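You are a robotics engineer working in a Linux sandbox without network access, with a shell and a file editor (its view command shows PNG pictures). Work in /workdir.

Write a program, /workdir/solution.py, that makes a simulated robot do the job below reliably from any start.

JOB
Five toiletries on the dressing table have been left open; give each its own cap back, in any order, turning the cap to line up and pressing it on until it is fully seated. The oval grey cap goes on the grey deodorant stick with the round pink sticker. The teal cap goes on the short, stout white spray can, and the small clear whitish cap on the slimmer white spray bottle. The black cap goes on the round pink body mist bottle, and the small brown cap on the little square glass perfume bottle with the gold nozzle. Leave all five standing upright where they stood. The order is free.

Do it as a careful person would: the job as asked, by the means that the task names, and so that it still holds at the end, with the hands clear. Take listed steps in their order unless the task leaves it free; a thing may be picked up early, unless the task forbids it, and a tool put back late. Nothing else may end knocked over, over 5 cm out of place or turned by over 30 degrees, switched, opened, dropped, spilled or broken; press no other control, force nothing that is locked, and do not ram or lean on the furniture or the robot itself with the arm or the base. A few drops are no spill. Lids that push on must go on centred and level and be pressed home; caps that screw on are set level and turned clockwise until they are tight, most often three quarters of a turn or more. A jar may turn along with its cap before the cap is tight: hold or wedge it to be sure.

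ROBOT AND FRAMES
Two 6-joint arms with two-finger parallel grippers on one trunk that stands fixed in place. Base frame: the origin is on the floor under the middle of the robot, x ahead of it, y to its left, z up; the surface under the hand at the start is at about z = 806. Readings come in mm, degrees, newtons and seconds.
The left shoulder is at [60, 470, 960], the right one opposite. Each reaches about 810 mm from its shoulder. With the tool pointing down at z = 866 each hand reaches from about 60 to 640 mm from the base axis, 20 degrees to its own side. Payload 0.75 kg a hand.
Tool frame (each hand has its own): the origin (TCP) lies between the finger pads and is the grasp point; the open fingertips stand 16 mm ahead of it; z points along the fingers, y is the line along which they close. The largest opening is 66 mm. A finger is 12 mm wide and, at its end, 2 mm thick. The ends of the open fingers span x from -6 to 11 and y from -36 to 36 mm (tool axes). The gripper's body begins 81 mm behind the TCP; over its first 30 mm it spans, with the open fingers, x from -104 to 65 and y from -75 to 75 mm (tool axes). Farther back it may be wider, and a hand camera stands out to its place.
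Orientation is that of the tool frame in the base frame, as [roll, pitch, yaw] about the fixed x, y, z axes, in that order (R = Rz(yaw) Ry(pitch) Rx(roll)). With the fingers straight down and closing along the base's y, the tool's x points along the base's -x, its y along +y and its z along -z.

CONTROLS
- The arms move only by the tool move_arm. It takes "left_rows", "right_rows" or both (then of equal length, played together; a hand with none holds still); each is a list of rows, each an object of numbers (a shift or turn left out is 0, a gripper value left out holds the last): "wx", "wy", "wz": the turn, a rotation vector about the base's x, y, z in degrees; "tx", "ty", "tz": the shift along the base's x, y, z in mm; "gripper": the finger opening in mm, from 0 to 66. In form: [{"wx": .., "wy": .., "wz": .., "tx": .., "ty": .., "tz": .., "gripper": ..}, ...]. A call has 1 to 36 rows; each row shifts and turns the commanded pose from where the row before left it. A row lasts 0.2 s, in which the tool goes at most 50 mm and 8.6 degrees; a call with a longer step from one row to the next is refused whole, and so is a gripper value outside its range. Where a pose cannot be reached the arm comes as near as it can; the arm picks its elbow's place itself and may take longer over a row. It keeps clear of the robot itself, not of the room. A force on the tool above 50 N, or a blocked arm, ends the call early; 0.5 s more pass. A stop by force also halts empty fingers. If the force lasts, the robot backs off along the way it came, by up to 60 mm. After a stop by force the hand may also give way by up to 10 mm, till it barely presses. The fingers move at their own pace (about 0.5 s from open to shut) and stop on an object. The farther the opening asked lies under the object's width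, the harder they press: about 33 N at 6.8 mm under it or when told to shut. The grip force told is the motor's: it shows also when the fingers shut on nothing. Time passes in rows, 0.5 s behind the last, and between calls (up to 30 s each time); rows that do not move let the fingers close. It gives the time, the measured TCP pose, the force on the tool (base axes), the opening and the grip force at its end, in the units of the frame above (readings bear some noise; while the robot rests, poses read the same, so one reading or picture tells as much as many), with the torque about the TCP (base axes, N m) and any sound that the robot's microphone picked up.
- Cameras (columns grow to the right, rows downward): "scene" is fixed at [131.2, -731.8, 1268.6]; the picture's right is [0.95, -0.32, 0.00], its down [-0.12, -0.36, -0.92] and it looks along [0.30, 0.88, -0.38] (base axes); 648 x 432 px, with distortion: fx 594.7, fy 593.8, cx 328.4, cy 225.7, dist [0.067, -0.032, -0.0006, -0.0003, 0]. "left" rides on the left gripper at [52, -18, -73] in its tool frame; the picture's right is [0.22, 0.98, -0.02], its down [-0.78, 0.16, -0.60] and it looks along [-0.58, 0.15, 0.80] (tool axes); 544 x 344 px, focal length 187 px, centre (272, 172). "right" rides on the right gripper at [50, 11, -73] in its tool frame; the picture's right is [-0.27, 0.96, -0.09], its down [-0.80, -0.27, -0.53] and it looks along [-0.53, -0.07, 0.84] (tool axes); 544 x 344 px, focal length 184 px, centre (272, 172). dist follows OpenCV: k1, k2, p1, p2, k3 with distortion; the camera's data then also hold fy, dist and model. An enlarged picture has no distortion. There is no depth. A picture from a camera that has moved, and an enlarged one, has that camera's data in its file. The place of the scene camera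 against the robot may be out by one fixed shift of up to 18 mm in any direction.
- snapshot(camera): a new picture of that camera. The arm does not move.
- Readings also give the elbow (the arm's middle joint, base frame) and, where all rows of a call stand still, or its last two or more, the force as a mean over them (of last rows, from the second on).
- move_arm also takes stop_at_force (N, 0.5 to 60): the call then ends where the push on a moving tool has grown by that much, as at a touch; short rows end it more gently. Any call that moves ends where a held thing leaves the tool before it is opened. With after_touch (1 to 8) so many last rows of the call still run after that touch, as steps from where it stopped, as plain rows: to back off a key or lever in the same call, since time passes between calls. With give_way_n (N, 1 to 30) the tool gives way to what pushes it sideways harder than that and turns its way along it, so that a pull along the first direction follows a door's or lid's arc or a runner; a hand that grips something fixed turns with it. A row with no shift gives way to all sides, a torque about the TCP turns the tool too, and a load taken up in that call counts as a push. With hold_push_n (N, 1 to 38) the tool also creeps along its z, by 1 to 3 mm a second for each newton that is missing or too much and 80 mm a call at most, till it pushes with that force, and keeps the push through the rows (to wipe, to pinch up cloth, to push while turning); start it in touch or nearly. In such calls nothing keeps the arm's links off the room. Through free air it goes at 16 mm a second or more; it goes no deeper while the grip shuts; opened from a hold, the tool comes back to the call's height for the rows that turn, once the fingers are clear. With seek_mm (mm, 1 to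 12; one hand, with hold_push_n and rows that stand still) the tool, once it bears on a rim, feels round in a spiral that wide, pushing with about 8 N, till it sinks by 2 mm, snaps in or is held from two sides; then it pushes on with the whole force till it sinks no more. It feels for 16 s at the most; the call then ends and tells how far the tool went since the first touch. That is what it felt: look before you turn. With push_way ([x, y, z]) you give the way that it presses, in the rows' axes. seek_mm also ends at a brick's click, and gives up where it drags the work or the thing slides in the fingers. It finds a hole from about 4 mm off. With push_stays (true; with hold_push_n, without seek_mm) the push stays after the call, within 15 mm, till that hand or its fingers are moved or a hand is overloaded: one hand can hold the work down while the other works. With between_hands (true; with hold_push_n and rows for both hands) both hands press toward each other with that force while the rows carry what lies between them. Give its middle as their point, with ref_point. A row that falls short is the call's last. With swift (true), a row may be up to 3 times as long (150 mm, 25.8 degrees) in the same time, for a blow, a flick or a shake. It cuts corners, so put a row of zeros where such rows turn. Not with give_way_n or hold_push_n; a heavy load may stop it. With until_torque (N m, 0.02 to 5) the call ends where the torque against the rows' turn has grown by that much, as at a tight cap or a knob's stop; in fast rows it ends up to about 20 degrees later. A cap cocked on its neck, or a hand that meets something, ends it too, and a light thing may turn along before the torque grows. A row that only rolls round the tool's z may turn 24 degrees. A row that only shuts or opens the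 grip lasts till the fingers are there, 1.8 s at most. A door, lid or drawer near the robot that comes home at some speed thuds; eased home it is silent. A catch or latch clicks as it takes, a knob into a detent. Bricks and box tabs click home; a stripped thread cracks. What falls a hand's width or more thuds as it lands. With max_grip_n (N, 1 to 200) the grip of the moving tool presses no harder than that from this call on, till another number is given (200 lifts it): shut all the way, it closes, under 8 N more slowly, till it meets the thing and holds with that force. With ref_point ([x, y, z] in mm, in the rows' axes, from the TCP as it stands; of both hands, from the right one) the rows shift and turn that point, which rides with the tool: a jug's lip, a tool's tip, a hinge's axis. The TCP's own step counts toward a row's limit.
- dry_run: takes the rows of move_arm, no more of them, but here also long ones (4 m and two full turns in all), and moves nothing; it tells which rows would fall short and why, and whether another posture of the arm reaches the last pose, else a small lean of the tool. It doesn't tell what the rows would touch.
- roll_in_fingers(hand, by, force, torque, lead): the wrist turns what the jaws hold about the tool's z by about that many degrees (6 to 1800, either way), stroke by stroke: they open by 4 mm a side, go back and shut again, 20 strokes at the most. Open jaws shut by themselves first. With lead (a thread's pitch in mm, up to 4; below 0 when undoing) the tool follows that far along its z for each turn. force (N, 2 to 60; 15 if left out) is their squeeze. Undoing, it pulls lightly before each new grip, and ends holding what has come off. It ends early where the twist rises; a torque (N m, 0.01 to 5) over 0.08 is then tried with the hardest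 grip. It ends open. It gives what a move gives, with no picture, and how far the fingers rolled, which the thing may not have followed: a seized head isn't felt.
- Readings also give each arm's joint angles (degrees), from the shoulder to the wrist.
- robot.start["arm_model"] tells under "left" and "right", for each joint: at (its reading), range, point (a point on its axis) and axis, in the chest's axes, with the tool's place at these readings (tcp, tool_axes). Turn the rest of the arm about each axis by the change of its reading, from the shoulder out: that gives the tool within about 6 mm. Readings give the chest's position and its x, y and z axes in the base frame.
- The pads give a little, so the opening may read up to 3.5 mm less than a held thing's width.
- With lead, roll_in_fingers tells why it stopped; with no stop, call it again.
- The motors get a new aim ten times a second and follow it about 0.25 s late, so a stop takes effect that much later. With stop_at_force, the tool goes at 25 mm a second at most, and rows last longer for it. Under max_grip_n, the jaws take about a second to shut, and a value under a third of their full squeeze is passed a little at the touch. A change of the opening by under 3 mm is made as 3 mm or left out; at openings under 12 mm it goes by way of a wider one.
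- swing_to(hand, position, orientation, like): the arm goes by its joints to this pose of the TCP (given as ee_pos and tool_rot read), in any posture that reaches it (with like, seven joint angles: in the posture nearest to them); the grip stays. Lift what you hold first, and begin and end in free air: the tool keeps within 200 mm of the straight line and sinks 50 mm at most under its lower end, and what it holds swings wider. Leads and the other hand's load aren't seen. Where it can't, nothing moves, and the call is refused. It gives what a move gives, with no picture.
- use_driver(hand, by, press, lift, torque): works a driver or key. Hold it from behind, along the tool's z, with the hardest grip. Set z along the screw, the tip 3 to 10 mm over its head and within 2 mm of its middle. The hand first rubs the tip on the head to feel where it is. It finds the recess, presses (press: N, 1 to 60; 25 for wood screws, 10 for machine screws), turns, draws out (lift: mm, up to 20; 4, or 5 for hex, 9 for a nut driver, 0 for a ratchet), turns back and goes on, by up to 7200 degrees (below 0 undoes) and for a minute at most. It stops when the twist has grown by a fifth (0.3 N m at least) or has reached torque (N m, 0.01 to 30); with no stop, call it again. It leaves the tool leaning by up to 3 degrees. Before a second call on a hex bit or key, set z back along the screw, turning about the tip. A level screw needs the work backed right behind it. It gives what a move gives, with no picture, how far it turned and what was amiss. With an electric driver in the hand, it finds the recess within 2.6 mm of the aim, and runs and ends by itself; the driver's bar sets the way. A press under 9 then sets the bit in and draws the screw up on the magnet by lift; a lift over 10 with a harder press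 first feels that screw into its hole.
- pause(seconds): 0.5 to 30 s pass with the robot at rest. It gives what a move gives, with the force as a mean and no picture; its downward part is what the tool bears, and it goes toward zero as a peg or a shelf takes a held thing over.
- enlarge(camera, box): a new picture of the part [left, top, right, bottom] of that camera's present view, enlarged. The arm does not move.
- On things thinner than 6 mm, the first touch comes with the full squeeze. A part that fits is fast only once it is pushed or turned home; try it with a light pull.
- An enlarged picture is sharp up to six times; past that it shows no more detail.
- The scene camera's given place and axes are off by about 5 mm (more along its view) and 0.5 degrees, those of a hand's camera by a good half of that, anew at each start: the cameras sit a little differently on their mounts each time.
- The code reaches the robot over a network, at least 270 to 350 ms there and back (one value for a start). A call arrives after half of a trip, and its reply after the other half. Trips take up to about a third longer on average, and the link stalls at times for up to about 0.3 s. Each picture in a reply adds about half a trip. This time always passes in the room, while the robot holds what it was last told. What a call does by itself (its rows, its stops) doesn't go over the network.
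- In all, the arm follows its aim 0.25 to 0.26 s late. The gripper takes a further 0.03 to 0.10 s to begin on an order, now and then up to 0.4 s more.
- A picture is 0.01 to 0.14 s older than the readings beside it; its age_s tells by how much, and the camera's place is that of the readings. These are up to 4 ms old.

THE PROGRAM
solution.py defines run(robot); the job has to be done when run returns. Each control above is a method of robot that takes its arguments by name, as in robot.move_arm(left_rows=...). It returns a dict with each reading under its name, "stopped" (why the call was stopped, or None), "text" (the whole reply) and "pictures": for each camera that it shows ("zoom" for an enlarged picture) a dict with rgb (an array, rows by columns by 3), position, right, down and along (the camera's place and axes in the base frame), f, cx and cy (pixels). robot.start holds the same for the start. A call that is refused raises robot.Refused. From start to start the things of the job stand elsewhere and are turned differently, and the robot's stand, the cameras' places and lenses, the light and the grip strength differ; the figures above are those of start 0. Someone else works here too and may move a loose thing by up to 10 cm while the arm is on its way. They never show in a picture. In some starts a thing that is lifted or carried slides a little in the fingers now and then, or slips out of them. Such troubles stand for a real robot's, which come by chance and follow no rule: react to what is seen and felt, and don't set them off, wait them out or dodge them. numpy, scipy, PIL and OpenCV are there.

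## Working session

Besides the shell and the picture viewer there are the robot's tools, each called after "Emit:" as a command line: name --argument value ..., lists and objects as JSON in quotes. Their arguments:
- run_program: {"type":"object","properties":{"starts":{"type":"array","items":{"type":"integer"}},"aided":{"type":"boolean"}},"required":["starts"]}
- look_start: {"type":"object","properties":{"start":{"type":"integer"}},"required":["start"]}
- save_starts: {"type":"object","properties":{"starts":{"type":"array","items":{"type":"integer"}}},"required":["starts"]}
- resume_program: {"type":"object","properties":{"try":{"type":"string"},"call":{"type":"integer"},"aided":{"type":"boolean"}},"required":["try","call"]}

Start 0 reads:
clock: 0.0
left_ee_pos: [316.6, 730.5, 1089.0]
left_tool_rot: [-178.4, -1.6, 180.0]
left_force: [-0.9, -0.5, -1.9]
left_moment: [0.05, -0.05, -0.03]
left_grip_width: 66.0
left_grip_force: 0.1
left_joint angles: [-45.4, 3.1, 0.0, 80.8, -0.1, 98.4, -45.5]
left_elbow: [112.9, 524.2, 1256.0]
right_ee_pos: [263.9, -119.6, 1070.8]
right_tool_rot: [-179.5, -0.2, -179.9]
right_force: [-0.7, 0.3, -0.5]
right_moment: [-0.02, 0.02, -0.02]
right_grip_width: 66.0
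right_grip_force: 0.0
right_joint angles: [59.8, 9.5, 0.0, 75.8, -0.1, 95.3, 59.7]
right_elbow: [115.0, -375.9, 1245.8]
chest position: [0.1, 0.1, 960.1]
chest axes: [[1.0, 0.0, 0.0], [0.0, 1.0, 0.0], [0.0, 0.0, 1.0]]
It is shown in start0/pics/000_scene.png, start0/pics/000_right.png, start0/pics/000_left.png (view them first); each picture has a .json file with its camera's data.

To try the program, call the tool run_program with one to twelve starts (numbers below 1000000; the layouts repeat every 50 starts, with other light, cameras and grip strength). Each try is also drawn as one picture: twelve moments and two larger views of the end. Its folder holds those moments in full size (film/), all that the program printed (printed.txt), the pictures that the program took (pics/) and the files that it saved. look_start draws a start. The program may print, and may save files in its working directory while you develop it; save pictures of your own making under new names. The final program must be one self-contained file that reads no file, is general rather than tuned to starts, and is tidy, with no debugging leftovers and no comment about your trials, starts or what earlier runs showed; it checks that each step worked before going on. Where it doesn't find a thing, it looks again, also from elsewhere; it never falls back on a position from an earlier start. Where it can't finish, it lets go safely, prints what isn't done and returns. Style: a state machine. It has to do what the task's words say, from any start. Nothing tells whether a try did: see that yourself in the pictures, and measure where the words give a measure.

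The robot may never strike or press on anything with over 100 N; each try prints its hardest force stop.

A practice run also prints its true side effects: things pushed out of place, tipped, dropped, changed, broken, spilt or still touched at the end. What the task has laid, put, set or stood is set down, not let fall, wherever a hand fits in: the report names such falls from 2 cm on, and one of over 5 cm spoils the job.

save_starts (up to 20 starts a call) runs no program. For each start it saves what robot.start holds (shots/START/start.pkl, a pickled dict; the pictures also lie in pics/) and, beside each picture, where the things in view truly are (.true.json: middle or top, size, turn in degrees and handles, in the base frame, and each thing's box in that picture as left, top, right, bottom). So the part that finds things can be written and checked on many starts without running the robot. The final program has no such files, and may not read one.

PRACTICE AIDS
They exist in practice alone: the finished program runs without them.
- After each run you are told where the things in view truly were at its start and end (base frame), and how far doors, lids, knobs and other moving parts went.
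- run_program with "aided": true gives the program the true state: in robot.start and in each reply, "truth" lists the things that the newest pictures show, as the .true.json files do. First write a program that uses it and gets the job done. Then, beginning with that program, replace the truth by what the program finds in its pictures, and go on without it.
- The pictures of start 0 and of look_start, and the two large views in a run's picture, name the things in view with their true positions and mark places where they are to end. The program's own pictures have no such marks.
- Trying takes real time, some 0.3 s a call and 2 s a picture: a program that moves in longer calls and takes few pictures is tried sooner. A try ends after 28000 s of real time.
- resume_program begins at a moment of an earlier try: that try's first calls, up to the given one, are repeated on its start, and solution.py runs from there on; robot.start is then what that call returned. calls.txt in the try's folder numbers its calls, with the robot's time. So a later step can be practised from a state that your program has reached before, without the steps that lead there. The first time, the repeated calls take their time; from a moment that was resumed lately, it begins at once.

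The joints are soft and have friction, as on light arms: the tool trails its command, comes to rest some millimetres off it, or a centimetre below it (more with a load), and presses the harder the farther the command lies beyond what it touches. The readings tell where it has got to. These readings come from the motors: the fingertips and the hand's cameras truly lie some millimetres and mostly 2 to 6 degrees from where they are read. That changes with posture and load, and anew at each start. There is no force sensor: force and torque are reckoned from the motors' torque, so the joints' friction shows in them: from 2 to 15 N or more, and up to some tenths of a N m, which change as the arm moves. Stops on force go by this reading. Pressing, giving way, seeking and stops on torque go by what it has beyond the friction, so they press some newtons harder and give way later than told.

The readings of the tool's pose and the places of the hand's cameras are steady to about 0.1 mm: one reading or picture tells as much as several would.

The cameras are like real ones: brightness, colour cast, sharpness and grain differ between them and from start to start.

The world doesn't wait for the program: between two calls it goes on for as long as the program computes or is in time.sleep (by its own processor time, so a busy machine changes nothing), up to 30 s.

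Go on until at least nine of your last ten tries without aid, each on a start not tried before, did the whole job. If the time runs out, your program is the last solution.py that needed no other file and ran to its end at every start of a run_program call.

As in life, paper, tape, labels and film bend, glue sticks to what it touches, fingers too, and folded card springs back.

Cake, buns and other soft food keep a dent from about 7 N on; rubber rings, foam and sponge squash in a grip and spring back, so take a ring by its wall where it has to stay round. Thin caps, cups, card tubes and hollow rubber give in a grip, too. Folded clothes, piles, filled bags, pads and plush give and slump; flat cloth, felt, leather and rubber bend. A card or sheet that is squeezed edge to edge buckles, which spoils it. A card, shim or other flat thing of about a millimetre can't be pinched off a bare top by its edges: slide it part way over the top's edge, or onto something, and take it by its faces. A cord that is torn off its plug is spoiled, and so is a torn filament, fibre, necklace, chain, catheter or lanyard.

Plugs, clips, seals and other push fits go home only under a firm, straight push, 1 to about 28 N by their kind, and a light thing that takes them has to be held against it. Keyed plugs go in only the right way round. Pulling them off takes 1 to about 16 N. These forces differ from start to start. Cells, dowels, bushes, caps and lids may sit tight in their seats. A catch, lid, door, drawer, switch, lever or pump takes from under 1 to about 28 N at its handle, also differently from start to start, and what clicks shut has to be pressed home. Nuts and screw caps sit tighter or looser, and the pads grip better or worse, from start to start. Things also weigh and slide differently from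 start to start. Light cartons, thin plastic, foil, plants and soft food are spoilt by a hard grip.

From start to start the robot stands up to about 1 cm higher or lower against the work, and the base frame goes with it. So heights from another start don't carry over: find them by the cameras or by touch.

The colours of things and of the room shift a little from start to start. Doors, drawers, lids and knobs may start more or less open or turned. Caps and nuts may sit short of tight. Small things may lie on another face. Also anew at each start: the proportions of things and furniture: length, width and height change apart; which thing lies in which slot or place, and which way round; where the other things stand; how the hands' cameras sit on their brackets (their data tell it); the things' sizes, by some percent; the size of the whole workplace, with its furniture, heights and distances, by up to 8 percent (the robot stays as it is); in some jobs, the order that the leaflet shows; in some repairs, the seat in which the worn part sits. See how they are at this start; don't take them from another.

```bash
cd /workdir; ls -laR . | head -50; cat start0/pics/*.json; nproc; free -g; python3 -c "import cv2, numpy, scipy; print(cv2.__version__, numpy.__version__, scipy.__version__)"; pip list 2>/dev/null
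```

```text
.:
total 16
drwxr-xr-x  4 agent agent 4096 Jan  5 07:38 .
drwxr-xr-x 22 root  root  4096 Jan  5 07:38 ..
drwxr-xr-x  2 agent agent 4096 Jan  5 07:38 pics
drwxr-xr-x  3 agent agent 4096 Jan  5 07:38 start0

./pics:
total 8
drwxr-xr-x 2 agent agent 4096 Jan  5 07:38 .
drwxr-xr-x 4 agent agent 4096 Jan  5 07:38 ..

./start0:
total 12
drwxr-xr-x 3 agent agent 4096 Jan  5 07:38 .
drwxr-xr-x 4 agent agent 4096 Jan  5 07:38 ..
drwxr-xr-x 2 agent agent 4096 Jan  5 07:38 pics

./start0/pics:
total 912
drwxr-xr-x 2 agent agent   4096 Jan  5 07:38 .
drwxr-xr-x 3 agent agent   4096 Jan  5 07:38 ..
-rw-r--r-- 1 agent agent    196 Jan  1  1970 000_left.json
-rw-r--r-- 1 agent agent 256600 Jan  1  1970 000_left.png
-rw-r--r-- 1 agent agent    196 Jan  1  1970 000_right.json
-rw-r--r-- 1 agent agent 281648 Jan  1  1970 000_right.png
-rw-r--r-- 1 agent agent    275 Jan  1  1970 000_scene.json
-rw-r--r-- 1 agent agent 370938 Jan  1  1970 000_scene.png
{"position": [265.7, 715.5, 1164.7], "right": [-0.2166, 0.9763, 0.0027], "down": [0.7997, 0.1758, 0.5741], "along": [0.5599, 0.1266, -0.8188], "f": 187.3, "cx": 272.0, "cy": 172.0, "age_s": 0.096}{"position": [215.2, -107.3, 1143.4], "right": [0.2695, 0.9598, 0.0778], "down": [0.8043, -0.2688, 0.53], "along": [0.5296, -0.0802, -0.8444], "f": 183.6, "cx": 272.0, "cy": 172.0, "age_s": 0.083}{"position": [131.2, -731.8, 1268.6], "right": [0.9475, -0.3198, 0.0], "down": [-0.1219, -0.3612, -0.9245], "along": [0.2956, 0.8759, -0.3812], "f": 594.7, "cx": 328.4, "cy": 225.7, "fy": 593.8, "dist": [0.067, -0.032, -0.0006, -0.0003, 0], "model": "radial", "age_s": 0.103}2
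               total        used        free      shared  buff/cache   available
Mem:               3           0           3           0           0           3
Swap:              0           0           0
4.12.0 2.3.5 1.16.1
```

View /workdir/start0/pics/000_scene.png

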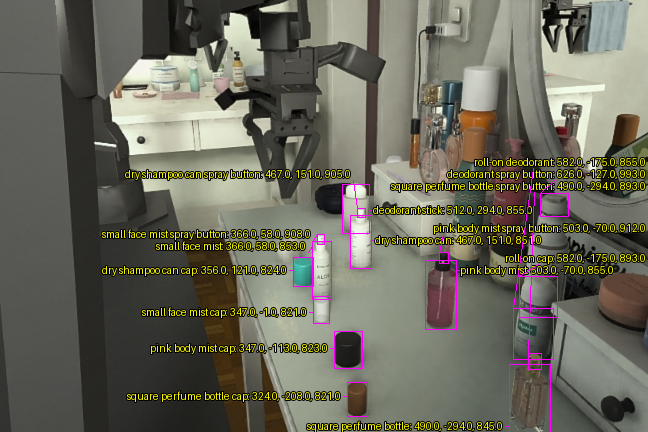

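View /workdir/start0/pics/000_right.png

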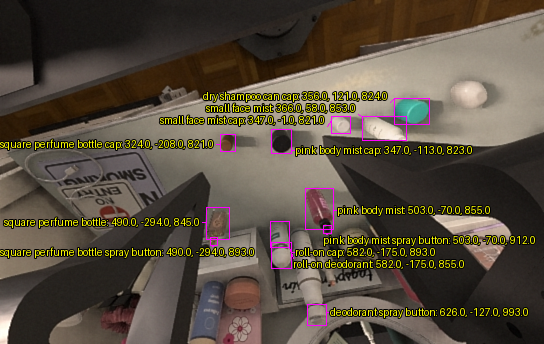

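View /workdir/start0/pics/000_left.png

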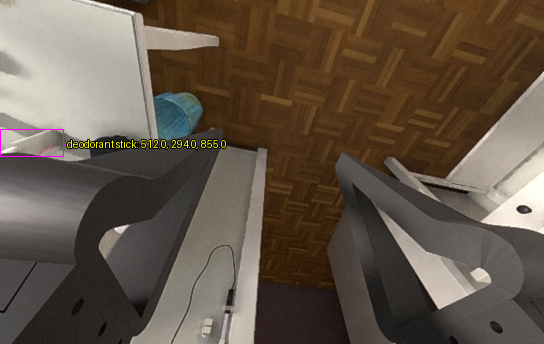

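Emit:
save_starts --starts '[0,1,2,3,4,5,6,7,8,9,10,11,12,13,14,15,16,17,18,19]'

```text
shots/0: start.pkl, pics/000_scene.true.json, pics/000_right.true.json, pics/000_left.true.json
shots/1: start.pkl, pics/000_scene.true.json, pics/000_right.true.json, pics/000_left.true.json
shots/2: start.pkl, pics/000_scene.true.json, pics/000_right.true.json, pics/000_left.true.json
shots/3: start.pkl, pics/000_scene.true.json, pics/000_right.true.json, pics/000_left.true.json
shots/4: start.pkl, pics/000_scene.true.json, pics/000_right.true.json, pics/000_left.true.json
shots/5: start.pkl, pics/000_scene.true.json, pics/000_right.true.json, pics/000_left.true.json
shots/6: start.pkl, pics/000_scene.true.json, pics/000_right.true.json, pics/000_left.true.json
shots/7: start.pkl, pics/000_scene.true.json, pics/000_right.true.json, pics/000_left.true.json
shots/8: start.pkl, pics/000_scene.true.json, pics/000_right.true.json, pics/000_left.true.json
shots/9: start.pkl, pics/000_scene.true.json, pics/000_right.true.json, pics/000_left.true.json
shots/10: start.pkl, pics/000_scene.true.json, pics/000_right.true.json, pics/000_left.true.json
shots/11: start.pkl, pics/000_scene.true.json, pics/000_right.true.json, pics/000_left.true.json
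shots/12: start.pkl, pics/000_scene.true.json, pics/000_right.true.json, pics/000_left.true.json
shots/13: start.pkl, pics/000_scene.true.json, pics/000_right.true.json, pics/000_left.true.json
shots/14: start.pkl, pics/000_scene.true.json, pics/000_right.true.json, pics/000_left.true.json
shots/15: start.pkl, pics/000_scene.true.json, pics/000_right.true.json, pics/000_left.true.json
shots/16: start.pkl, pics/000_scene.true.json, pics/000_right.true.json, pics/000_left.true.json
shots/17: start.pkl, pics/000_scene.true.json, pics/000_right.true.json, pics/000_left.true.json
shots/18: start.pkl, pics/000_scene.true.json, pics/000_right.true.json, pics/000_left.true.json
shots/19: start.pkl, pics/000_scene.true.json, pics/000_right.true.json, pics/000_left.true.json
```

Emit:
look_start --start 1

```text
clock: 0.0
left_ee_pos: [421.1, 269.5, 1027.0]
left_tool_rot: [179.5, -0.6, 179.9]
left_force: [-0.3, -1.1, -0.1]
left_moment: [0.02, 0.07, -0.02]
left_grip_width: 66.0
left_grip_force: 0.0
left_joint angles: [29.1, 11.1, 0.0, 82.0, -0.1, 87.7, 29.0]
left_elbow: [161.8, 413.9, 1242.9]
right_ee_pos: [273.9, -96.8, 1055.9]
right_tool_rot: [-179.3, -0.3, 180.0]
right_force: [0.6, -0.4, 0.2]
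right_moment: [0.02, 0.02, 0.01]
right_grip_width: 66.0
right_grip_force: 0.1
right_joint angles: [60.2, 14.7, 0.0, 71.3, 0.0, 94.7, 60.2]
right_elbow: [125.9, -354.0, 1235.0]
chest position: [0.0, -0.1, 959.8]
chest axes: [[1.0, -0.0003, 0.0], [0.0003, 1.0, 0.0], [0.0, 0.0, 1.0]]
pictures: runs/002_start1/pics/000_scene.png, runs/002_start1/pics/000_right.png, runs/002_start1/pics/000_left.png
```

```bash
cd /workdir; ls shots/0/pics; for f in shots/0/pics/*.true.json; do echo $f; cat $f; echo; done; python3 -c "
import pickle
d=pickle.load(open('shots/0/start.pkl','rb'))
for k,v in d.items():
    if k=='pictures':
        for c,p in v.items(): print(c,{a:(b if a!='rgb' else b.shape) for a,b in p.items()})
    else: print(k,repr(v))
"
```

```text
000_left.json
000_left.png
000_left.true.json
000_right.json
000_right.png
000_right.true.json
000_scene.json
000_scene.png
000_scene.true.json
shots/0/pics/000_left.true.json
{"time_s": 0.0, "things": [{"name": "deodorant stick", "centre": [512.0, 294.0, 855.0], "size": [52.0, 30.0, 99.0], "yaw": 144.0, "tilt": 0, "foot_top_z": [806.0, 905.0], "box": [0, 129, 63, 156]}, {"name": "dry shampoo can", "centre": [467.0, 151.0, 851.0], "size": [36.0, 36.0, 90.0], "yaw": 58.0, "tilt": 0, "foot_top_z": [806.0, 896.0]}, {"name": "small face mist", "centre": [366.0, 58.0, 853.0], "size": [28.0, 28.0, 94.0], "yaw": 0.0, "tilt": 0, "foot_top_z": [806.0, 899.0]}, {"name": "pink body mist", "centre": [503.0, -70.0, 855.0], "size": [38.0, 38.0, 98.0], "yaw": -138.0, "tilt": 0, "foot_top_z": [806.0, 903.0]}, {"name": "square perfume bottle", "centre": [490.0, -294.0, 845.0], "size": [34.0, 23.0, 78.0], "yaw": 83.0, "tilt": 0, "foot_top_z": [806.0, 883.0]}, {"name": "pink body mist cap", "centre": [347.0, -113.0, 823.0], "size": [35.0, 35.0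, 34.0], "yaw": -64.0, "tilt": 0, "foot_top_z": [806.0, 840.0]}, {"name": "small face mist spray button", "centre": [366.0, 58.0, 908.0], "moves": "slides", "axis": [0.0, 0.0, -1.0], "now": -0.0, "shut_open": [0.0, 4.0]}, {"name": "square perfume bottle cap", "centre": [324.0, -208.0, 821.0], "size": [22.0, 22.0, 31.0], "yaw": -92.0, "tilt": 0, "foot_top_z": [806.0, 837.0]}, {"name": "small face mist cap", "centre": [347.0, -1.0, 821.0], "size": [23.0, 23.0, 31.0], "yaw": -56.0, "tilt": 0, "foot_top_z": [806.0, 837.0]}, {"name": "pink body mist spray button", "centre": [503.0, -70.0, 912.0], "moves": "slides", "axis": [0.0, 0.0, -1.0], "now": -0.0, "shut_open": [0.0, 4.0]}, {"name": "square perfume bottle spray button", "centre": [490.0, -294.0, 893.0], "moves": "slides", "axis": [0.0, 0.0, -1.0], "now": -0.0, "shut_open": [0.0, 4.0]}, {"name": "dry shampoo can cap", "centre": [356.0, 121.0, 824.0], "size": [36.0, 36.0, 37.0], "yaw": -59.0, "tilt": 0, "foot_top_z": [806.0, 843.0]}, {"name": "roll-on cap", "centre": [582.0, -175.0, 893.0], "size": [42.0, 42.0, 42.0], "yaw": -68.0, "tilt": 0, "foot_top_z": [873.0, 914.0]}, {"name": "deodorant spray button", "centre": [626.0, -127.0, 993.0], "moves": "slides", "axis": [0.0, 0.0, -1.0], "now": -0.0, "shut_open": [0.0, 3.0]}, {"name": "dry shampoo can spray button", "centre": [467.0, 151.0, 905.0], "moves": "slides", "axis": [0.0, 0.0, -1.0], "now": -0.0, "shut_open": [0.0, 4.0]}, {"name": "roll-on deodorant", "centre": [582.0, -175.0, 855.0], "size": [44.0, 44.0, 98.0], "yaw": -68.0, "tilt": 0, "foot_top_z": [806.0, 904.0]}]}
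shots/0/pics/000_right.true.json
{"time_s": 0.0, "things": [{"name": "deodorant stick", "centre": [512.0, 294.0, 855.0], "size": [52.0, 30.0, 99.0], "yaw": 144.0, "tilt": 0, "foot_top_z": [806.0, 905.0]}, {"name": "dry shampoo can", "centre": [467.0, 151.0, 851.0], "size": [36.0, 36.0, 90.0], "yaw": 58.0, "tilt": 0, "foot_top_z": [806.0, 896.0]}, {"name": "small face mist", "centre": [366.0, 58.0, 853.0], "size": [28.0, 28.0, 94.0], "yaw": 0.0, "tilt": 0, "foot_top_z": [806.0, 899.0], "box": [362, 116, 406, 140]}, {"name": "pink body mist", "centre": [503.0, -70.0, 855.0], "size": [38.0, 38.0, 98.0], "yaw": -138.0, "tilt": 0, "foot_top_z": [806.0, 903.0], "box": [305, 188, 333, 229]}, {"name": "square perfume bottle", "centre": [490.0, -294.0, 845.0], "size": [34.0, 23.0, 78.0], "yaw": 83.0, "tilt": 0, "foot_top_z": [806.0, 883.0], "box": [206, 207, 229, 239]}, {"name": "pink body mist cap", "centre": [347.0, -113.0, 823.0], "size": [35.0, 35.0, 34.0], "yaw": -64.0, "tilt": 0, "foot_top_z": [806.0, 840.0], "box": [271, 129, 291, 153]}, {"name": "small face mist spray button", "centre": [366.0, 58.0, 908.0], "moves": "slides", "axis": [0.0, 0.0, -1.0], "now": -0.0, "shut_open": [0.0, 4.0]}, {"name": "square perfume bottle cap", "centre": [324.0, -208.0, 821.0], "size": [22.0, 22.0, 31.0], "yaw": -92.0, "tilt": 0, "foot_top_z": [806.0, 837.0], "box": [220, 134, 235, 151]}, {"name": "small face mist cap", "centre": [347.0, -1.0, 821.0], "size": [23.0, 23.0, 31.0], "yaw": -56.0, "tilt": 0, "foot_top_z": [806.0, 837.0], "box": [331, 116, 350, 133]}, {"name": "pink body mist spray button", "centre": [503.0, -70.0, 912.0], "moves": "slides", "axis": [0.0, 0.0, -1.0], "now": -0.0, "shut_open": [0.0, 4.0], "box": [323, 225, 331, 233]}, {"name": "square perfume bottle spray button",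 "centre": [490.0, -294.0, 893.0], "moves": "slides", "axis": [0.0, 0.0, -1.0], "now": -0.0, "shut_open": [0.0, 4.0], "box": [210, 237, 217, 245]}, {"name": "dry shampoo can cap", "centre": [356.0, 121.0, 824.0], "size": [36.0, 36.0, 37.0], "yaw": -59.0, "tilt": 0, "foot_top_z": [806.0, 843.0], "box": [394, 98, 429, 124]}, {"name": "roll-on cap", "centre": [582.0, -175.0, 893.0], "size": [42.0, 42.0, 42.0], "yaw": -68.0, "tilt": 0, "foot_top_z": [873.0, 914.0], "box": [271, 242, 291, 268]}, {"name": "deodorant spray button", "centre": [626.0, -127.0, 993.0], "moves": "slides", "axis": [0.0, 0.0, -1.0], "now": -0.0, "shut_open": [0.0, 3.0], "box": [307, 304, 326, 325]}, {"name": "dry shampoo can spray button", "centre": [467.0, 151.0, 905.0], "moves": "slides", "axis": [0.0, 0.0, -1.0], "now": -0.0, "shut_open": [0.0, 4.0]}, {"name": "roll-on deodorant", "centre": [582.0, -175.0, 855.0], "size": [44.0, 44.0, 98.0], "yaw": -68.0, "tilt": 0, "foot_top_z": [806.0, 904.0], "box": [270, 221, 289, 247]}]}
shots/0/pics/000_scene.true.json
{"time_s": 0.0, "things": [{"name": "deodorant stick", "centre": [512.0, 294.0, 855.0], "size": [52.0, 30.0, 99.0], "yaw": 144.0, "tilt": 0, "foot_top_z": [806.0, 905.0], "box": [342, 184, 369, 233]}, {"name": "dry shampoo can", "centre": [467.0, 151.0, 851.0], "size": [36.0, 36.0, 90.0], "yaw": 58.0, "tilt": 0, "foot_top_z": [806.0, 896.0], "box": [350, 215, 371, 268]}, {"name": "small face mist", "centre": [366.0, 58.0, 853.0], "size": [28.0, 28.0, 94.0], "yaw": 0.0, "tilt": 0, "foot_top_z": [806.0, 899.0], "box": [312, 241, 331, 299]}, {"name": "pink body mist", "centre": [503.0, -70.0, 855.0], "size": [38.0, 38.0, 98.0], "yaw": -138.0, "tilt": 0, "foot_top_z": [806.0, 903.0], "box": [425, 260, 456, 329]}, {"name": "square perfume bottle", "centre":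 [490.0, -294.0, 845.0], "size": [34.0, 23.0, 78.0], "yaw": 83.0, "tilt": 0, "foot_top_z": [806.0, 883.0], "box": [509, 364, 550, 438]}, {"name": "pink body mist cap", "centre": [347.0, -113.0, 823.0], "size": [35.0, 35.0, 34.0], "yaw": -64.0, "tilt": 0, "foot_top_z": [806.0, 840.0], "box": [334, 331, 362, 368]}, {"name": "small face mist spray button", "centre": [366.0, 58.0, 908.0], "moves": "slides", "axis": [0.0, 0.0, -1.0], "now": -0.0, "shut_open": [0.0, 4.0], "box": [317, 234, 324, 244]}, {"name": "square perfume bottle cap", "centre": [324.0, -208.0, 821.0], "size": [22.0, 22.0, 31.0], "yaw": -92.0, "tilt": 0, "foot_top_z": [806.0, 837.0], "box": [347, 382, 367, 416]}, {"name": "small face mist cap", "centre": [347.0, -1.0, 821.0], "size": [23.0, 23.0, 31.0], "yaw": -56.0, "tilt": 0, "foot_top_z": [806.0, 837.0], "box": [313, 296, 329, 323]}, {"name": "pink body mist spray button", "centre": [503.0, -70.0, 912.0], "moves": "slides", "axis": [0.0, 0.0, -1.0], "now": -0.0, "shut_open": [0.0, 4.0], "box": [439, 252, 448, 263]}, {"name": "square perfume bottle spray button", "centre": [490.0, -294.0, 893.0], "moves": "slides", "axis": [0.0, 0.0, -1.0], "now": -0.0, "shut_open": [0.0, 4.0], "box": [528, 353, 541, 369]}, {"name": "dry shampoo can cap", "centre": [356.0, 121.0, 824.0], "size": [36.0, 36.0, 37.0], "yaw": -59.0, "tilt": 0, "foot_top_z": [806.0, 843.0], "box": [293, 257, 313, 286]}, {"name": "roll-on cap", "centre": [582.0, -175.0, 893.0], "size": [42.0, 42.0, 42.0], "yaw": -68.0, "tilt": 0, "foot_top_z": [873.0, 914.0], "box": [519, 276, 557, 317]}, {"name": "deodorant spray button", "centre": [626.0, -127.0, 993.0], "moves": "slides", "axis": [0.0, 0.0, -1.0], "now": -0.0, "shut_open": [0.0, 3.0], "box": [540, 193, 568, 216]}, {"name": "dry shampoo can spray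 button", "centre": [467.0, 151.0, 905.0], "moves": "slides", "axis": [0.0, 0.0, -1.0], "now": -0.0, "shut_open": [0.0, 4.0], "box": [357, 208, 365, 217]}, {"name": "roll-on deodorant", "centre": [582.0, -175.0, 855.0], "size": [44.0, 44.0, 98.0], "yaw": -68.0, "tilt": 0, "foot_top_z": [806.0, 904.0], "box": [513, 308, 553, 359]}]}
stopped None
text 'clock: 0.0\nleft_ee_pos: [316.6, 730.5, 1089.0]\nleft_tool_rot: [-178.4, -1.6, 180.0]\nleft_force: [-0.9, -0.5, -1.9]\nleft_moment: [0.05, -0.05, -0.03]\nleft_grip_width: 66.0\nleft_grip_force: 0.1\nleft_joint angles: [-45.4, 3.1, 0.0, 80.8, -0.1, 98.4, -45.5]\nleft_elbow: [112.9, 524.2, 1256.0]\nright_ee_pos: [263.9, -119.6, 1070.8]\nright_tool_rot: [-179.5, -0.2, -179.9]\nright_force: [-0.7, 0.3, -0.5]\nright_moment: [-0.02, 0.02, -0.02]\nright_grip_width: 66.0\nright_grip_force: 0.0\nright_joint angles: [59.8, 9.5, 0.0, 75.8, -0.1, 95.3, 59.7]\nright_elbow: [115.0, -375.9, 1245.8]\nchest position: [0.1, 0.1, 960.1]\nchest axes: [[1.0, 0.0, 0.0], [0.0, 1.0, 0.0], [0.0, 0.0, 1.0]]'
clock 0.0
left_ee_pos [316.6, 730.5, 1089.0]
left_tool_rot [-178.4, -1.6, 180.0]
left_force [-0.9, -0.5, -1.9]
left_moment [0.05, -0.05, -0.03]
left_grip_width 66.0
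left_grip_force 0.1
left_joint angles [-45.4, 3.1, 0.0, 80.8, -0.1, 98.4, -45.5]
left_elbow [112.9, 524.2, 1256.0]
right_ee_pos [263.9, -119.6, 1070.8]
right_tool_rot [-179.5, -0.2, -179.9]
right_force [-0.7, 0.3, -0.5]
right_moment [-0.02, 0.02, -0.02]
right_grip_width 66.0
right_grip_force 0.0
right_joint angles [59.8, 9.5, 0.0, 75.8, -0.1, 95.3, 59.7]
right_elbow [115.0, -375.9, 1245.8]
chest position [0.1, 0.1, 960.1]
chest axes [[1.0, 0.0, 0.0], [0.0, 1.0, 0.0], [0.0, 0.0, 1.0]]
scene {'position': array([ 131.2, -731.8, 1268.6]), 'right': array([ 0.9475, -0.3198,  0.    ]), 'down': array([-0.1219, -0.3612, -0.9245]), 'along': array([ 0.2956,  0.8759, -0.3812]), 'f': 594.7, 'cx': 328.4, 'cy': 225.7, 'fy': 593.8, 'dist': array([ 0.067 , -0.032 , -0.0006, -0.0003,  0.    ]), 'model': 'radial', 'age_s': 0.103, 'rgb': (432, 648, 3)}
right {'position': array([ 215.2, -107.3, 1143.4]), 'right': array([0.2695, 0.9598, 0.0778]), 'down': array([ 0.8043, -0.2688,  0.53  ]), 'along': array([ 0.5296, -0.0802, -0.8444]), 'f': 183.6, 'cx': 272.0, 'cy': 172.0, 'age_s': 0.083, 'rgb': (344, 544, 3)}
left {'position': array([ 265.7,  715.5, 1164.7]), 'right': array([-0.2166,  0.9763,  0.0027]), 'down': array([0.7997, 0.1758, 0.5741]), 'along': array([ 0.5599,  0.1266, -0.8188]), 'f': 187.3, 'cx': 272.0, 'cy': 172.0, 'age_s': 0.096, 'rgb': (344, 544, 3)}
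arm_model {'left': {'at': [-45.43, 3.06, 0.0, 80.8, -0.07, 98.43, -45.45], 'range': [[-175.0, 175.0], [-104.0, 70.0], [0.0, 0.0], [2.0, 178.0], [-175.0, 175.0], [-105.0, 126.0], [-175.0, 175.0]], 'point': [[60.0, 470.0, -48.0], [60.0, 470.0, 0.0], [60.0, 470.0, 0.0], [113.0, 523.8, 296.4], [252.5, 665.4, 317.8], [322.3, 736.3, 328.4], [319.3, 733.4, 223.8]], 'axis': [[0.0, 0.0, -1.0], [-0.7124, 0.7018, 0.0], [0.0, 0.0, 0.0], [-0.7124, 0.7018, 0.0], [-0.6978, -0.7083, -0.1068], [-0.7125, 0.7017, 0.0012], [0.029, 0.0277, 0.9992]], 'slides': [False, False, False, False, False, False, False], 'tcp': [316.6, 730.7, 128.9], 'tool_axes': [[-0.9996, -0.0002, 0.0283], [-0.0009, 0.9996, -0.0277], [-0.0282, -0.0277, -0.9992]]}, 'right': {'at': [59.81, 9.53, 0.0, 75.76, -0.06, 95.28, 59.68], 'range': [[-175.0, 175.0], [-104.0, 70.0], [0.0, 0.0], [2.0, 178.0], [-175.0, 175.0], [-105.0, 126.0], [-175.0, 175.0]], 'point': [[60.0, -470.0, -48.1], [60.0, -470.0, 0.0], [60.0, -470.0, 0.0], [114.5, -376.3, 286.0], [214.8, -204.0, 302.4], [264.9, -117.9, 310.6], [264.5, -118.8, 205.9]], 'axis': [[0.0, 0.0, 1.0], [-0.8643, 0.5029, 0.0], [0.0, 0.0, 0.0], [-0.8643, 0.5029, 0.0], [0.5012, 0.8614, 0.0821], [-0.8643, 0.503, -0.001], [-0.0041, -0.0092, -1.0]], 'slides': [False, False, False, False, False, False, False], 'tcp': [264.1, -119.7, 110.9], 'tool_axes': [[-1.0, -0.0013, 0.0033], [-0.0014, 1.0, -0.0092], [-0.0033, -0.0092, -1.0]]}}
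```

Emit:
save_starts --starts '[20,21,22,23,24,25,26,27,28,29,30,31,32,33,34]'

```text
shots/20: start.pkl, pics/000_scene.true.json, pics/000_right.true.json, pics/000_left.true.json
shots/21: start.pkl, pics/000_scene.true.json, pics/000_right.true.json, pics/000_left.true.json
shots/22: start.pkl, pics/000_scene.true.json, pics/000_right.true.json, pics/000_left.true.json
shots/23: start.pkl, pics/000_scene.true.json, pics/000_right.true.json, pics/000_left.true.json
shots/24: start.pkl, pics/000_scene.true.json, pics/000_right.true.json, pics/000_left.true.json
shots/25: start.pkl, pics/000_scene.true.json, pics/000_right.true.json, pics/000_left.true.json
shots/26: start.pkl, pics/000_scene.true.json, pics/000_right.true.json, pics/000_left.true.json
shots/27: start.pkl, pics/000_scene.true.json, pics/000_right.true.json, pics/000_left.true.json
shots/28: start.pkl, pics/000_scene.true.json, pics/000_right.true.json, pics/000_left.true.json
shots/29: start.pkl, pics/000_scene.true.json, pics/000_right.true.json, pics/000_left.true.json
shots/30: start.pkl, pics/000_scene.true.json, pics/000_right.true.json, pics/000_left.true.json
shots/31: start.pkl, pics/000_scene.true.json, pics/000_right.true.json, pics/000_left.true.json
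shots/32: start.pkl, pics/000_scene.true.json, pics/000_right.true.json, pics/000_left.true.json
shots/33: start.pkl, pics/000_scene.true.json, pics/000_right.true.json, pics/000_left.true.json
shots/34: start.pkl, pics/000_scene.true.json, pics/000_right.true.json, pics/000_left.true.json
```

```bash
cd /workdir; mkdir -p dev; cat > dev/summ.py <<'E'
import json,pickle,glob,sys
import numpy as np
from collections import defaultdict
A=defaultdict(list)
for s in range(35):
    T={}
    for c in ('scene','left','right'):
        for t in json.load(open(f'shots/{s}/pics/000_{c}.true.json'))['things']:
            T[t['name']]=t
    d=pickle.load(open(f'shots/{s}/start.pkl','rb'))
    p=d['pictures']['scene']
    print(s,d['left_ee_pos'],d['right_ee_pos'],p['position'],p['along'],p['f'])
    for n,t in T.items(): A[n].append((s,t))
for n,l in A.items():
    print(n,len(l))
    if 'size' in l[0][1]:
        C=np.array([t['centre'] for s,t in l]);S=np.array([t['size'] for s,t in l]);Y=[t['yaw'] for s,t in l];F=np.array([t['foot_top_z'] for s,t in l])
        print('  c',C.min(0),C.max(0),'s',S.min(0),S.max(0),'tilt',set(t['tilt'] for s,t in l),F.min(0),F.max(0))
        if 'stick' in n or 'square' in n: print('  yaw',Y)
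    else:
        C=np.array([t['centre'] for s,t in l]);print('  c',C.min(0),C.max(0))
E
python3 dev/summ.py
python3 -c "
from PIL import Image
for k,c in enumerate(['scene','right','left']):
    ims=[Image.open(f'shots/{s}/pics/000_{c}.png') for s in range(1,10)]
    w,h=ims[0].size
    M=Image.new('RGB',(w*3,h*3))
    for i,im in enumerate(ims): M.paste(im,(i%3*w,i//3*h))
    M.save(f'dev/m_{c}.png')
"
```

```text
0 [316.6, 730.5, 1089.0] [263.9, -119.6, 1070.8] [ 131.2 -731.8 1268.6] [ 0.2956  0.8759 -0.3812] 594.7
1 [421.1, 269.5, 1027.0] [273.9, -96.8, 1055.9] [  85.7 -601.8 1223.2] [ 0.3381  0.8282 -0.447 ] 551.3
2 [341.1, 97.2, 1028.6] [267.8, -113.3, 1099.6] [ 219.8  766.5 1166.7] [ 0.138  -0.9497 -0.2812] 571.5
3 [339.2, 245.8, 1088.1] [343.1, -87.3, 1021.1] [ 106.  1205.3 1198. ] [ 0.2312 -0.9471 -0.2225] 571.5
4 [316.1, 161.6, 1090.9] [322.5, -145.4, 999.2] [ 533.5  643.6 1224.7] [-0.3479 -0.8186 -0.457 ] 572.1
5 [415.6, 266.7, 1025.5] [335.7, -113.1, 1024.9] [ 190.6  709.5 1082.4] [ 0.2471 -0.9465 -0.2077] 577.2
6 [305.1, 739.4, 1044.4] [275.3, -91.5, 1055.6] [ 140.8 -611.2 1293.1] [ 0.478   0.7468 -0.4624] 587.1
7 [272.9, 765.9, 1043.1] [277.9, -82.9, 1054.8] [ -45.7 1152.  1167.9] [ 0.3644 -0.9159 -0.1682] 594.7
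8 [336.4, 109.3, 1035.9] [354.6, -222.0, 1037.1] [ 706.4  513.9 1180.4] [-0.6273 -0.6965 -0.3485] 594.7
9 [398.2, 358.3, 1001.6] [352.1, -30.1, 955.8] [ 238.6 -635.9 1111.5] [ 0.0986  0.9381 -0.3319] 529.9
10 [377.6, 236.0, 1038.4] [281.5, -71.7, 1053.7] [ 334.1  786.1 1114.1] [-0.0019 -0.9713 -0.2377] 588.8
11 [276.2, 90.0, 1100.5] [262.0, -125.5, 1101.1] [-222.8 -485.9 1274.7] [ 0.7306  0.6183 -0.2897] 577.2
12 [309.2, 174.3, 1088.1] [387.2, -154.4, 982.3] [ 204.8  766.3 1083.6] [ 0.2087 -0.9526 -0.2214] 600.6
13 [332.9, 253.7, 1096.8] [281.7, -70.2, 1091.4] [ 455.3  805.1 1104.7] [-0.1237 -0.9715 -0.202 ] 594.7
14 [322.0, 148.7, 1058.1] [389.6, -221.4, 1011.7] [ 679.3 1007.1 1075.1] [-0.2984 -0.9372 -0.1803] 600.6
15 [400.0, 215.5, 989.1] [323.3, -144.7, 1011.1] [ 447.2  711.2 1078.4] [-0.1522 -0.9454 -0.2882] 594.7
16 [354.9, 221.7, 1048.4] [283.6, -63.8, 1088.8] [ 188.3  802.6 1163.7] [ 0.0984 -0.9548 -0.2805] 583.0
17 [333.7, 350.9, 989.3] [289.1, -23.1, 1040.9] [ 254.5 -577.2 1209.6] [ 0.0966  0.8865 -0.4526] 543.7
18 [283.4, 63.6, 1049.7] [326.5, -137.0, 1050.0] [ 557.2  663.3 1302.5] [-0.364  -0.8088 -0.462 ] 583.0
19 [280.3, 76.1, 1057.8] [359.6, -213.6, 1018.5] [ 290.  1036.8 1232.7] [-9.000e-04 -9.552e-01 -2.959e-01] 588.8
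20 [347.3, 233.6, 1080.7] [345.2, -76.6, 1031.5] [ 233.8  790.7 1183. ] [ 0.0779 -0.9435 -0.3221] 588.8
21 [337.3, 706.4, 1044.6] [310.6, -170.9, 1066.9] [  69.6 1053.4 1266.4] [ 0.3141 -0.896  -0.3138] 600.6
22 [299.2, 190.0, 1111.3] [285.8, -46.1, 1051.4] [ 421.2  784.1 1215.8] [-0.2027 -0.9192 -0.3376] 571.5
23 [335.7, 250.5, 1080.1] [341.1, -94.3, 999.1] [ 230.4  859.7 1137. ] [ 0.0054 -0.9528 -0.3036] 588.8
24 [336.7, 355.9, 1137.1] [300.2, -470.1, 1157.2] [ 100.7  730.7 1377.6] [ 0.3046 -0.8122 -0.4976] 571.5
25 [321.4, 724.4, 1051.5] [339.0, -103.2, 1042.6] [ 839.3 1008.5 1407.4] [-0.5322 -0.7415 -0.4085] 583.0
26 [339.3, 245.2, 1054.9] [332.9, -121.8, 1041.7] [ 649.4  764.4 1162.5] [-0.3782 -0.8455 -0.377 ] 528.8
27 [350.6, 227.4, 1019.6] [284.7, -54.4, 1043.1] [ 421.5  785.9 1036. ] [-0.1644 -0.9584 -0.2334] 558.6
28 [330.1, 128.8, 1028.5] [365.4, -202.8, 1028.8] [  47.4 -784.  1152.6] [ 0.3192  0.9101 -0.2641] 577.2
29 [319.7, 154.2, 1058.7] [329.4, -129.6, 1014.9] [ 334.4  850.2 1219.2] [ 0.009  -0.9228 -0.3851] 583.0
30 [387.0, 244.3, 1055.4] [281.3, -72.1, 1076.2] [ 385.3 1108.2 1375.1] [-0.0322 -0.8996 -0.4355] 571.5
31 [292.9, 752.6, 1092.4] [338.5, -103.3, 1017.9] [ 767.1 1084.8 1223.6] [-0.5216 -0.8093 -0.2703] 588.8
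32 [338.3, 106.3, 1030.4] [326.0, -138.9, 1030.4] [ 704.9  933.  1419. ] [-0.28   -0.8531 -0.4402] 577.2
33 [414.2, 247.6, 1020.5] [280.2, -74.4, 1053.7] [ 541.2  737.  1122.4] [-0.3654 -0.8662 -0.3409] 526.2
34 [265.8, 118.0, 1098.6] [337.7, -106.3, 1036.4] [ 181.6  822.8 1182.2] [ 0.2603 -0.9156 -0.3066] 588.8
deodorant stick 35
  c [310. 117. 739.] [589. 449. 928.] s [43. 25. 84.] [ 52.  30. 109.] tilt {0} [696. 781.] [876. 981.]
  yaw [144.0, -144.0, -84.0, 171.0, -111.0, -86.0, -148.0, 25.0, -61.0, 8.0, 51.0, 62.0, -149.0, 15.0, -67.0, 93.0, -168.0, 154.0, 59.0, 116.0, 18.0, 131.0, -79.0, 42.0, -8.0, -159.0, 86.0, -49.0, 104.0, 153.0, 103.0, -155.0, -134.0, 107.0, 167.0]
dry shampoo can 35
  c [382. -11. 734.] [618. 360. 925.] s [30. 30. 75.] [36. 36. 97.] tilt {0} [696. 771.] [876. 973.]
small face mist 35
  c [ 311. -170.  739.] [594. 174. 930.] s [25. 25. 82.] [ 30.  30. 107.] tilt {0} [696. 783.] [876. 983.]
pink body mist 35
  c [ 381. -253.  741.] [552. 119. 932.] s [34. 34. 85.] [ 40.  40. 112.] tilt {0} [696. 786.] [876. 988.]
square perfume bottle 35
  c [ 309. -316.  729.] [565. -63. 917.] s [29. 19. 65.] [35. 23. 82.] tilt {0} [696. 761.] [876. 958.]
  yaw [83.0, 43.0, 73.0, -96.0, 92.0, -165.0, 24.0, 94.0, 126.0, -96.0, -145.0, -109.0, -157.0, 56.0, -137.0, -130.0, 35.0, 61.0, -58.0, -26.0, -69.0, -47.0, 13.0, -79.0, 107.0, 126.0, 144.0, 47.0, 161.0, -138.0, -157.0, -106.0, 28.0, -122.0, -20.0]
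pink body mist cap 26
  c [ 305. -172.  712.] [390.  24. 890.] s [31. 31. 31.] [37. 37. 37.] tilt {0} [696. 728.] [872. 909.]
small face mist spray button 29
  c [ 311. -164.  791.] [594. 170. 983.]
square perfume bottle cap 27
  c [ 284. -306.  716.] [388. -81. 888.] s [19. 19. 27.] [23. 23. 32.] tilt {0} [703. 730.] [872. 904.]
  yaw [-92.0, -86.0, -129.0, -99.0, -86.0, -94.0, -105.0, -38.0, -85.0, -127.0, -94.0, -87.0, -86.0, -128.0, -87.0, -154.0, -72.0, -143.0, -117.0, -84.0, -96.0, -118.0, -34.0, -121.0, -107.0, -94.0, -87.0]
small face mist cap 17
  c [297. -87. 737.] [388.  98. 889.] s [21. 21. 29.] [24. 24. 34.] tilt {0} [722. 752.] [872. 905.]
pink body mist spray button 28
  c [ 381. -253.  795.] [547. 119. 998.]
square perfume bottle spray button 29
  c [ 309. -316.  776.] [520. -63. 960.]
dry shampoo can cap 23
  c [291.  36. 712.] [393. 232. 896.] s [31. 31. 31.] [37. 37. 40.] tilt {0} [696. 727.] [876. 916.]
roll-on cap 17
  c [ 533. -247.  803.] [626. -78. 966.] s [34. 34. 36.] [42. 42. 44.] tilt {0} [784. 823.] [943. 988.]
deodorant spray button 5
  c [ 586. -145.  890.] [673. -62. 993.]
dry shampoo can spray button 26
  c [382. -11. 779.] [567. 360. 983.]
roll-on deodorant 6
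  c [ 582. -205.  788.] [626. -97. 865.] s [36. 36. 92.] [44. 44. 99.] tilt {0} [742. 834.] [817. 912.]
round perfume bottle cap 18
  c [541. 171. 889.] [ 650.  383. 1117.] s [26. 23. 21.] [32. 28. 27.] tilt {0} [878. 899.] [1104. 1131.]
green mousse can cap 22
  c [548.  14. 879.] [ 662.  243. 1112.] s [29. 29. 41.] [35. 35. 52.] tilt {0} [859. 899.] [1086. 1138.]
drop-shaped perfume bottle cap 7
  c [592. 291. 870.] [ 643.  450. 1094.] s [25. 25. 34.] [29. 29. 43.] tilt {0} [853. 887.] [1072. 1116.]
drop-shaped perfume bottle spray button 8
  c [558. 291. 880.] [ 638.  450. 1093.]
lilac liner brush 13
  c [536. 199. 791.] [610. 403. 993.] s [  5.   5. 143.] [  6.   6. 164.] tilt {90} [788. 794.] [989. 997.]
round perfume bottle 10
  c [576. 232. 834.] [ 646.  383. 1048.] s [64. 19. 91.] [ 75.  23. 116.] tilt {0} [789. 880.] [ 990. 1106.]
peach perfume bottle spray button 4
  c [624. 240. 911.] [661. 348. 917.]
travel atomiser cap 5
  c [578. 341. 871.] [624. 453. 898.] s [16. 16. 25.] [17. 17. 26.] tilt {0} [859. 883.] [885. 911.]
tall perfume bottle cap 3
  c [606. 376. 944.] [653. 455. 951.] s [30. 24. 29.] [31. 26. 30.] tilt {0} [929. 959.] [937. 966.]
deodorant stick cap 21
  c [292. 140. 711.] [407. 343. 894.] s [43. 25. 30.] [52. 30. 38.] tilt {0} [696. 726.] [876. 913.]
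  yaw [-80.0, -84.0, -45.0, -98.0, -84.0, -97.0, -114.0, -62.0, -26.0, -38.0, -90.0, -60.0, -116.0, -71.0, -87.0, -67.0, -90.0, -64.0, -91.0, -55.0, -71.0]
setting spray cap 11
  c [ 535. -332.  912.] [ 644. -213. 1032.] s [37. 37. 48.] [47. 47. 61.] tilt {0} [885. 940.] [1001. 1063.]
setting spray 6
  c [ 535. -332.  850.] [ 625. -237.  962.] s [38. 38. 94.] [ 43.  43. 119.] tilt {0} [796. 903.] [ 902. 1021.]
powder jar lid 6
  c [ 562. -255.  820.] [ 646. -179.  910.] s [60. 60. 17.] [72. 72. 20.] tilt {0} [811. 829.] [900. 920.]
wide table drawer 2
  c [441. -73. 704.] [484.  -1. 724.]
powder jar 3
  c [ 562. -255.  808.] [ 635. -179.  849.] s [58. 58. 22.] [61. 61. 24.] tilt {0} [796. 819.] [838. 860.]
mascara cap 4
  c [ 467. -401.  777.] [ 565. -331.  818.] s [ 19.  19. 106.] [ 20.  20. 114.] tilt {0} [721. 832.] [761. 876.]
curler handle 1
  c [ 587. -342.  803.] [ 587. -342.  803.]
eyelash curler 1
  c [ 597. -353.  815.] [ 597. -353.  815.] s [104.  34.  38.] [104.  34.  38.] tilt {0} [796. 833.] [796. 833.]
lip balm lid 1
  c [601. 228. 927.] [601. 228. 927.] s [20. 20.  8.] [20. 20.  8.] tilt {0} [923. 931.] [923. 931.]
speaker play button 1
  c [481. 509. 744.] [481. 509. 744.]
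charging cable plug 1
  c [ 373. -406.  881.] [ 373. -406.  881.] s [29. 12.  6.] [29. 12.  6.] tilt {0} [878. 884.] [878. 884.]
red-capped perfume bottle cap 2
  c [627. 219. 891.] [660. 252. 895.] s [18. 18. 25.] [20. 20. 26.] tilt {0} [878. 904.] [882. 907.]
orange shimmer spray cap 1
  c [659. 297. 943.] [659. 297. 943.] s [54. 54. 56.] [54. 54. 56.] tilt {0} [914. 971.] [914. 971.]
drop-shaped perfume bottle 1
  c [592. 322. 850.] [592. 322. 850.] s [44. 28. 79.] [44. 28. 79.] tilt {0} [811. 890.] [811. 890.]
```

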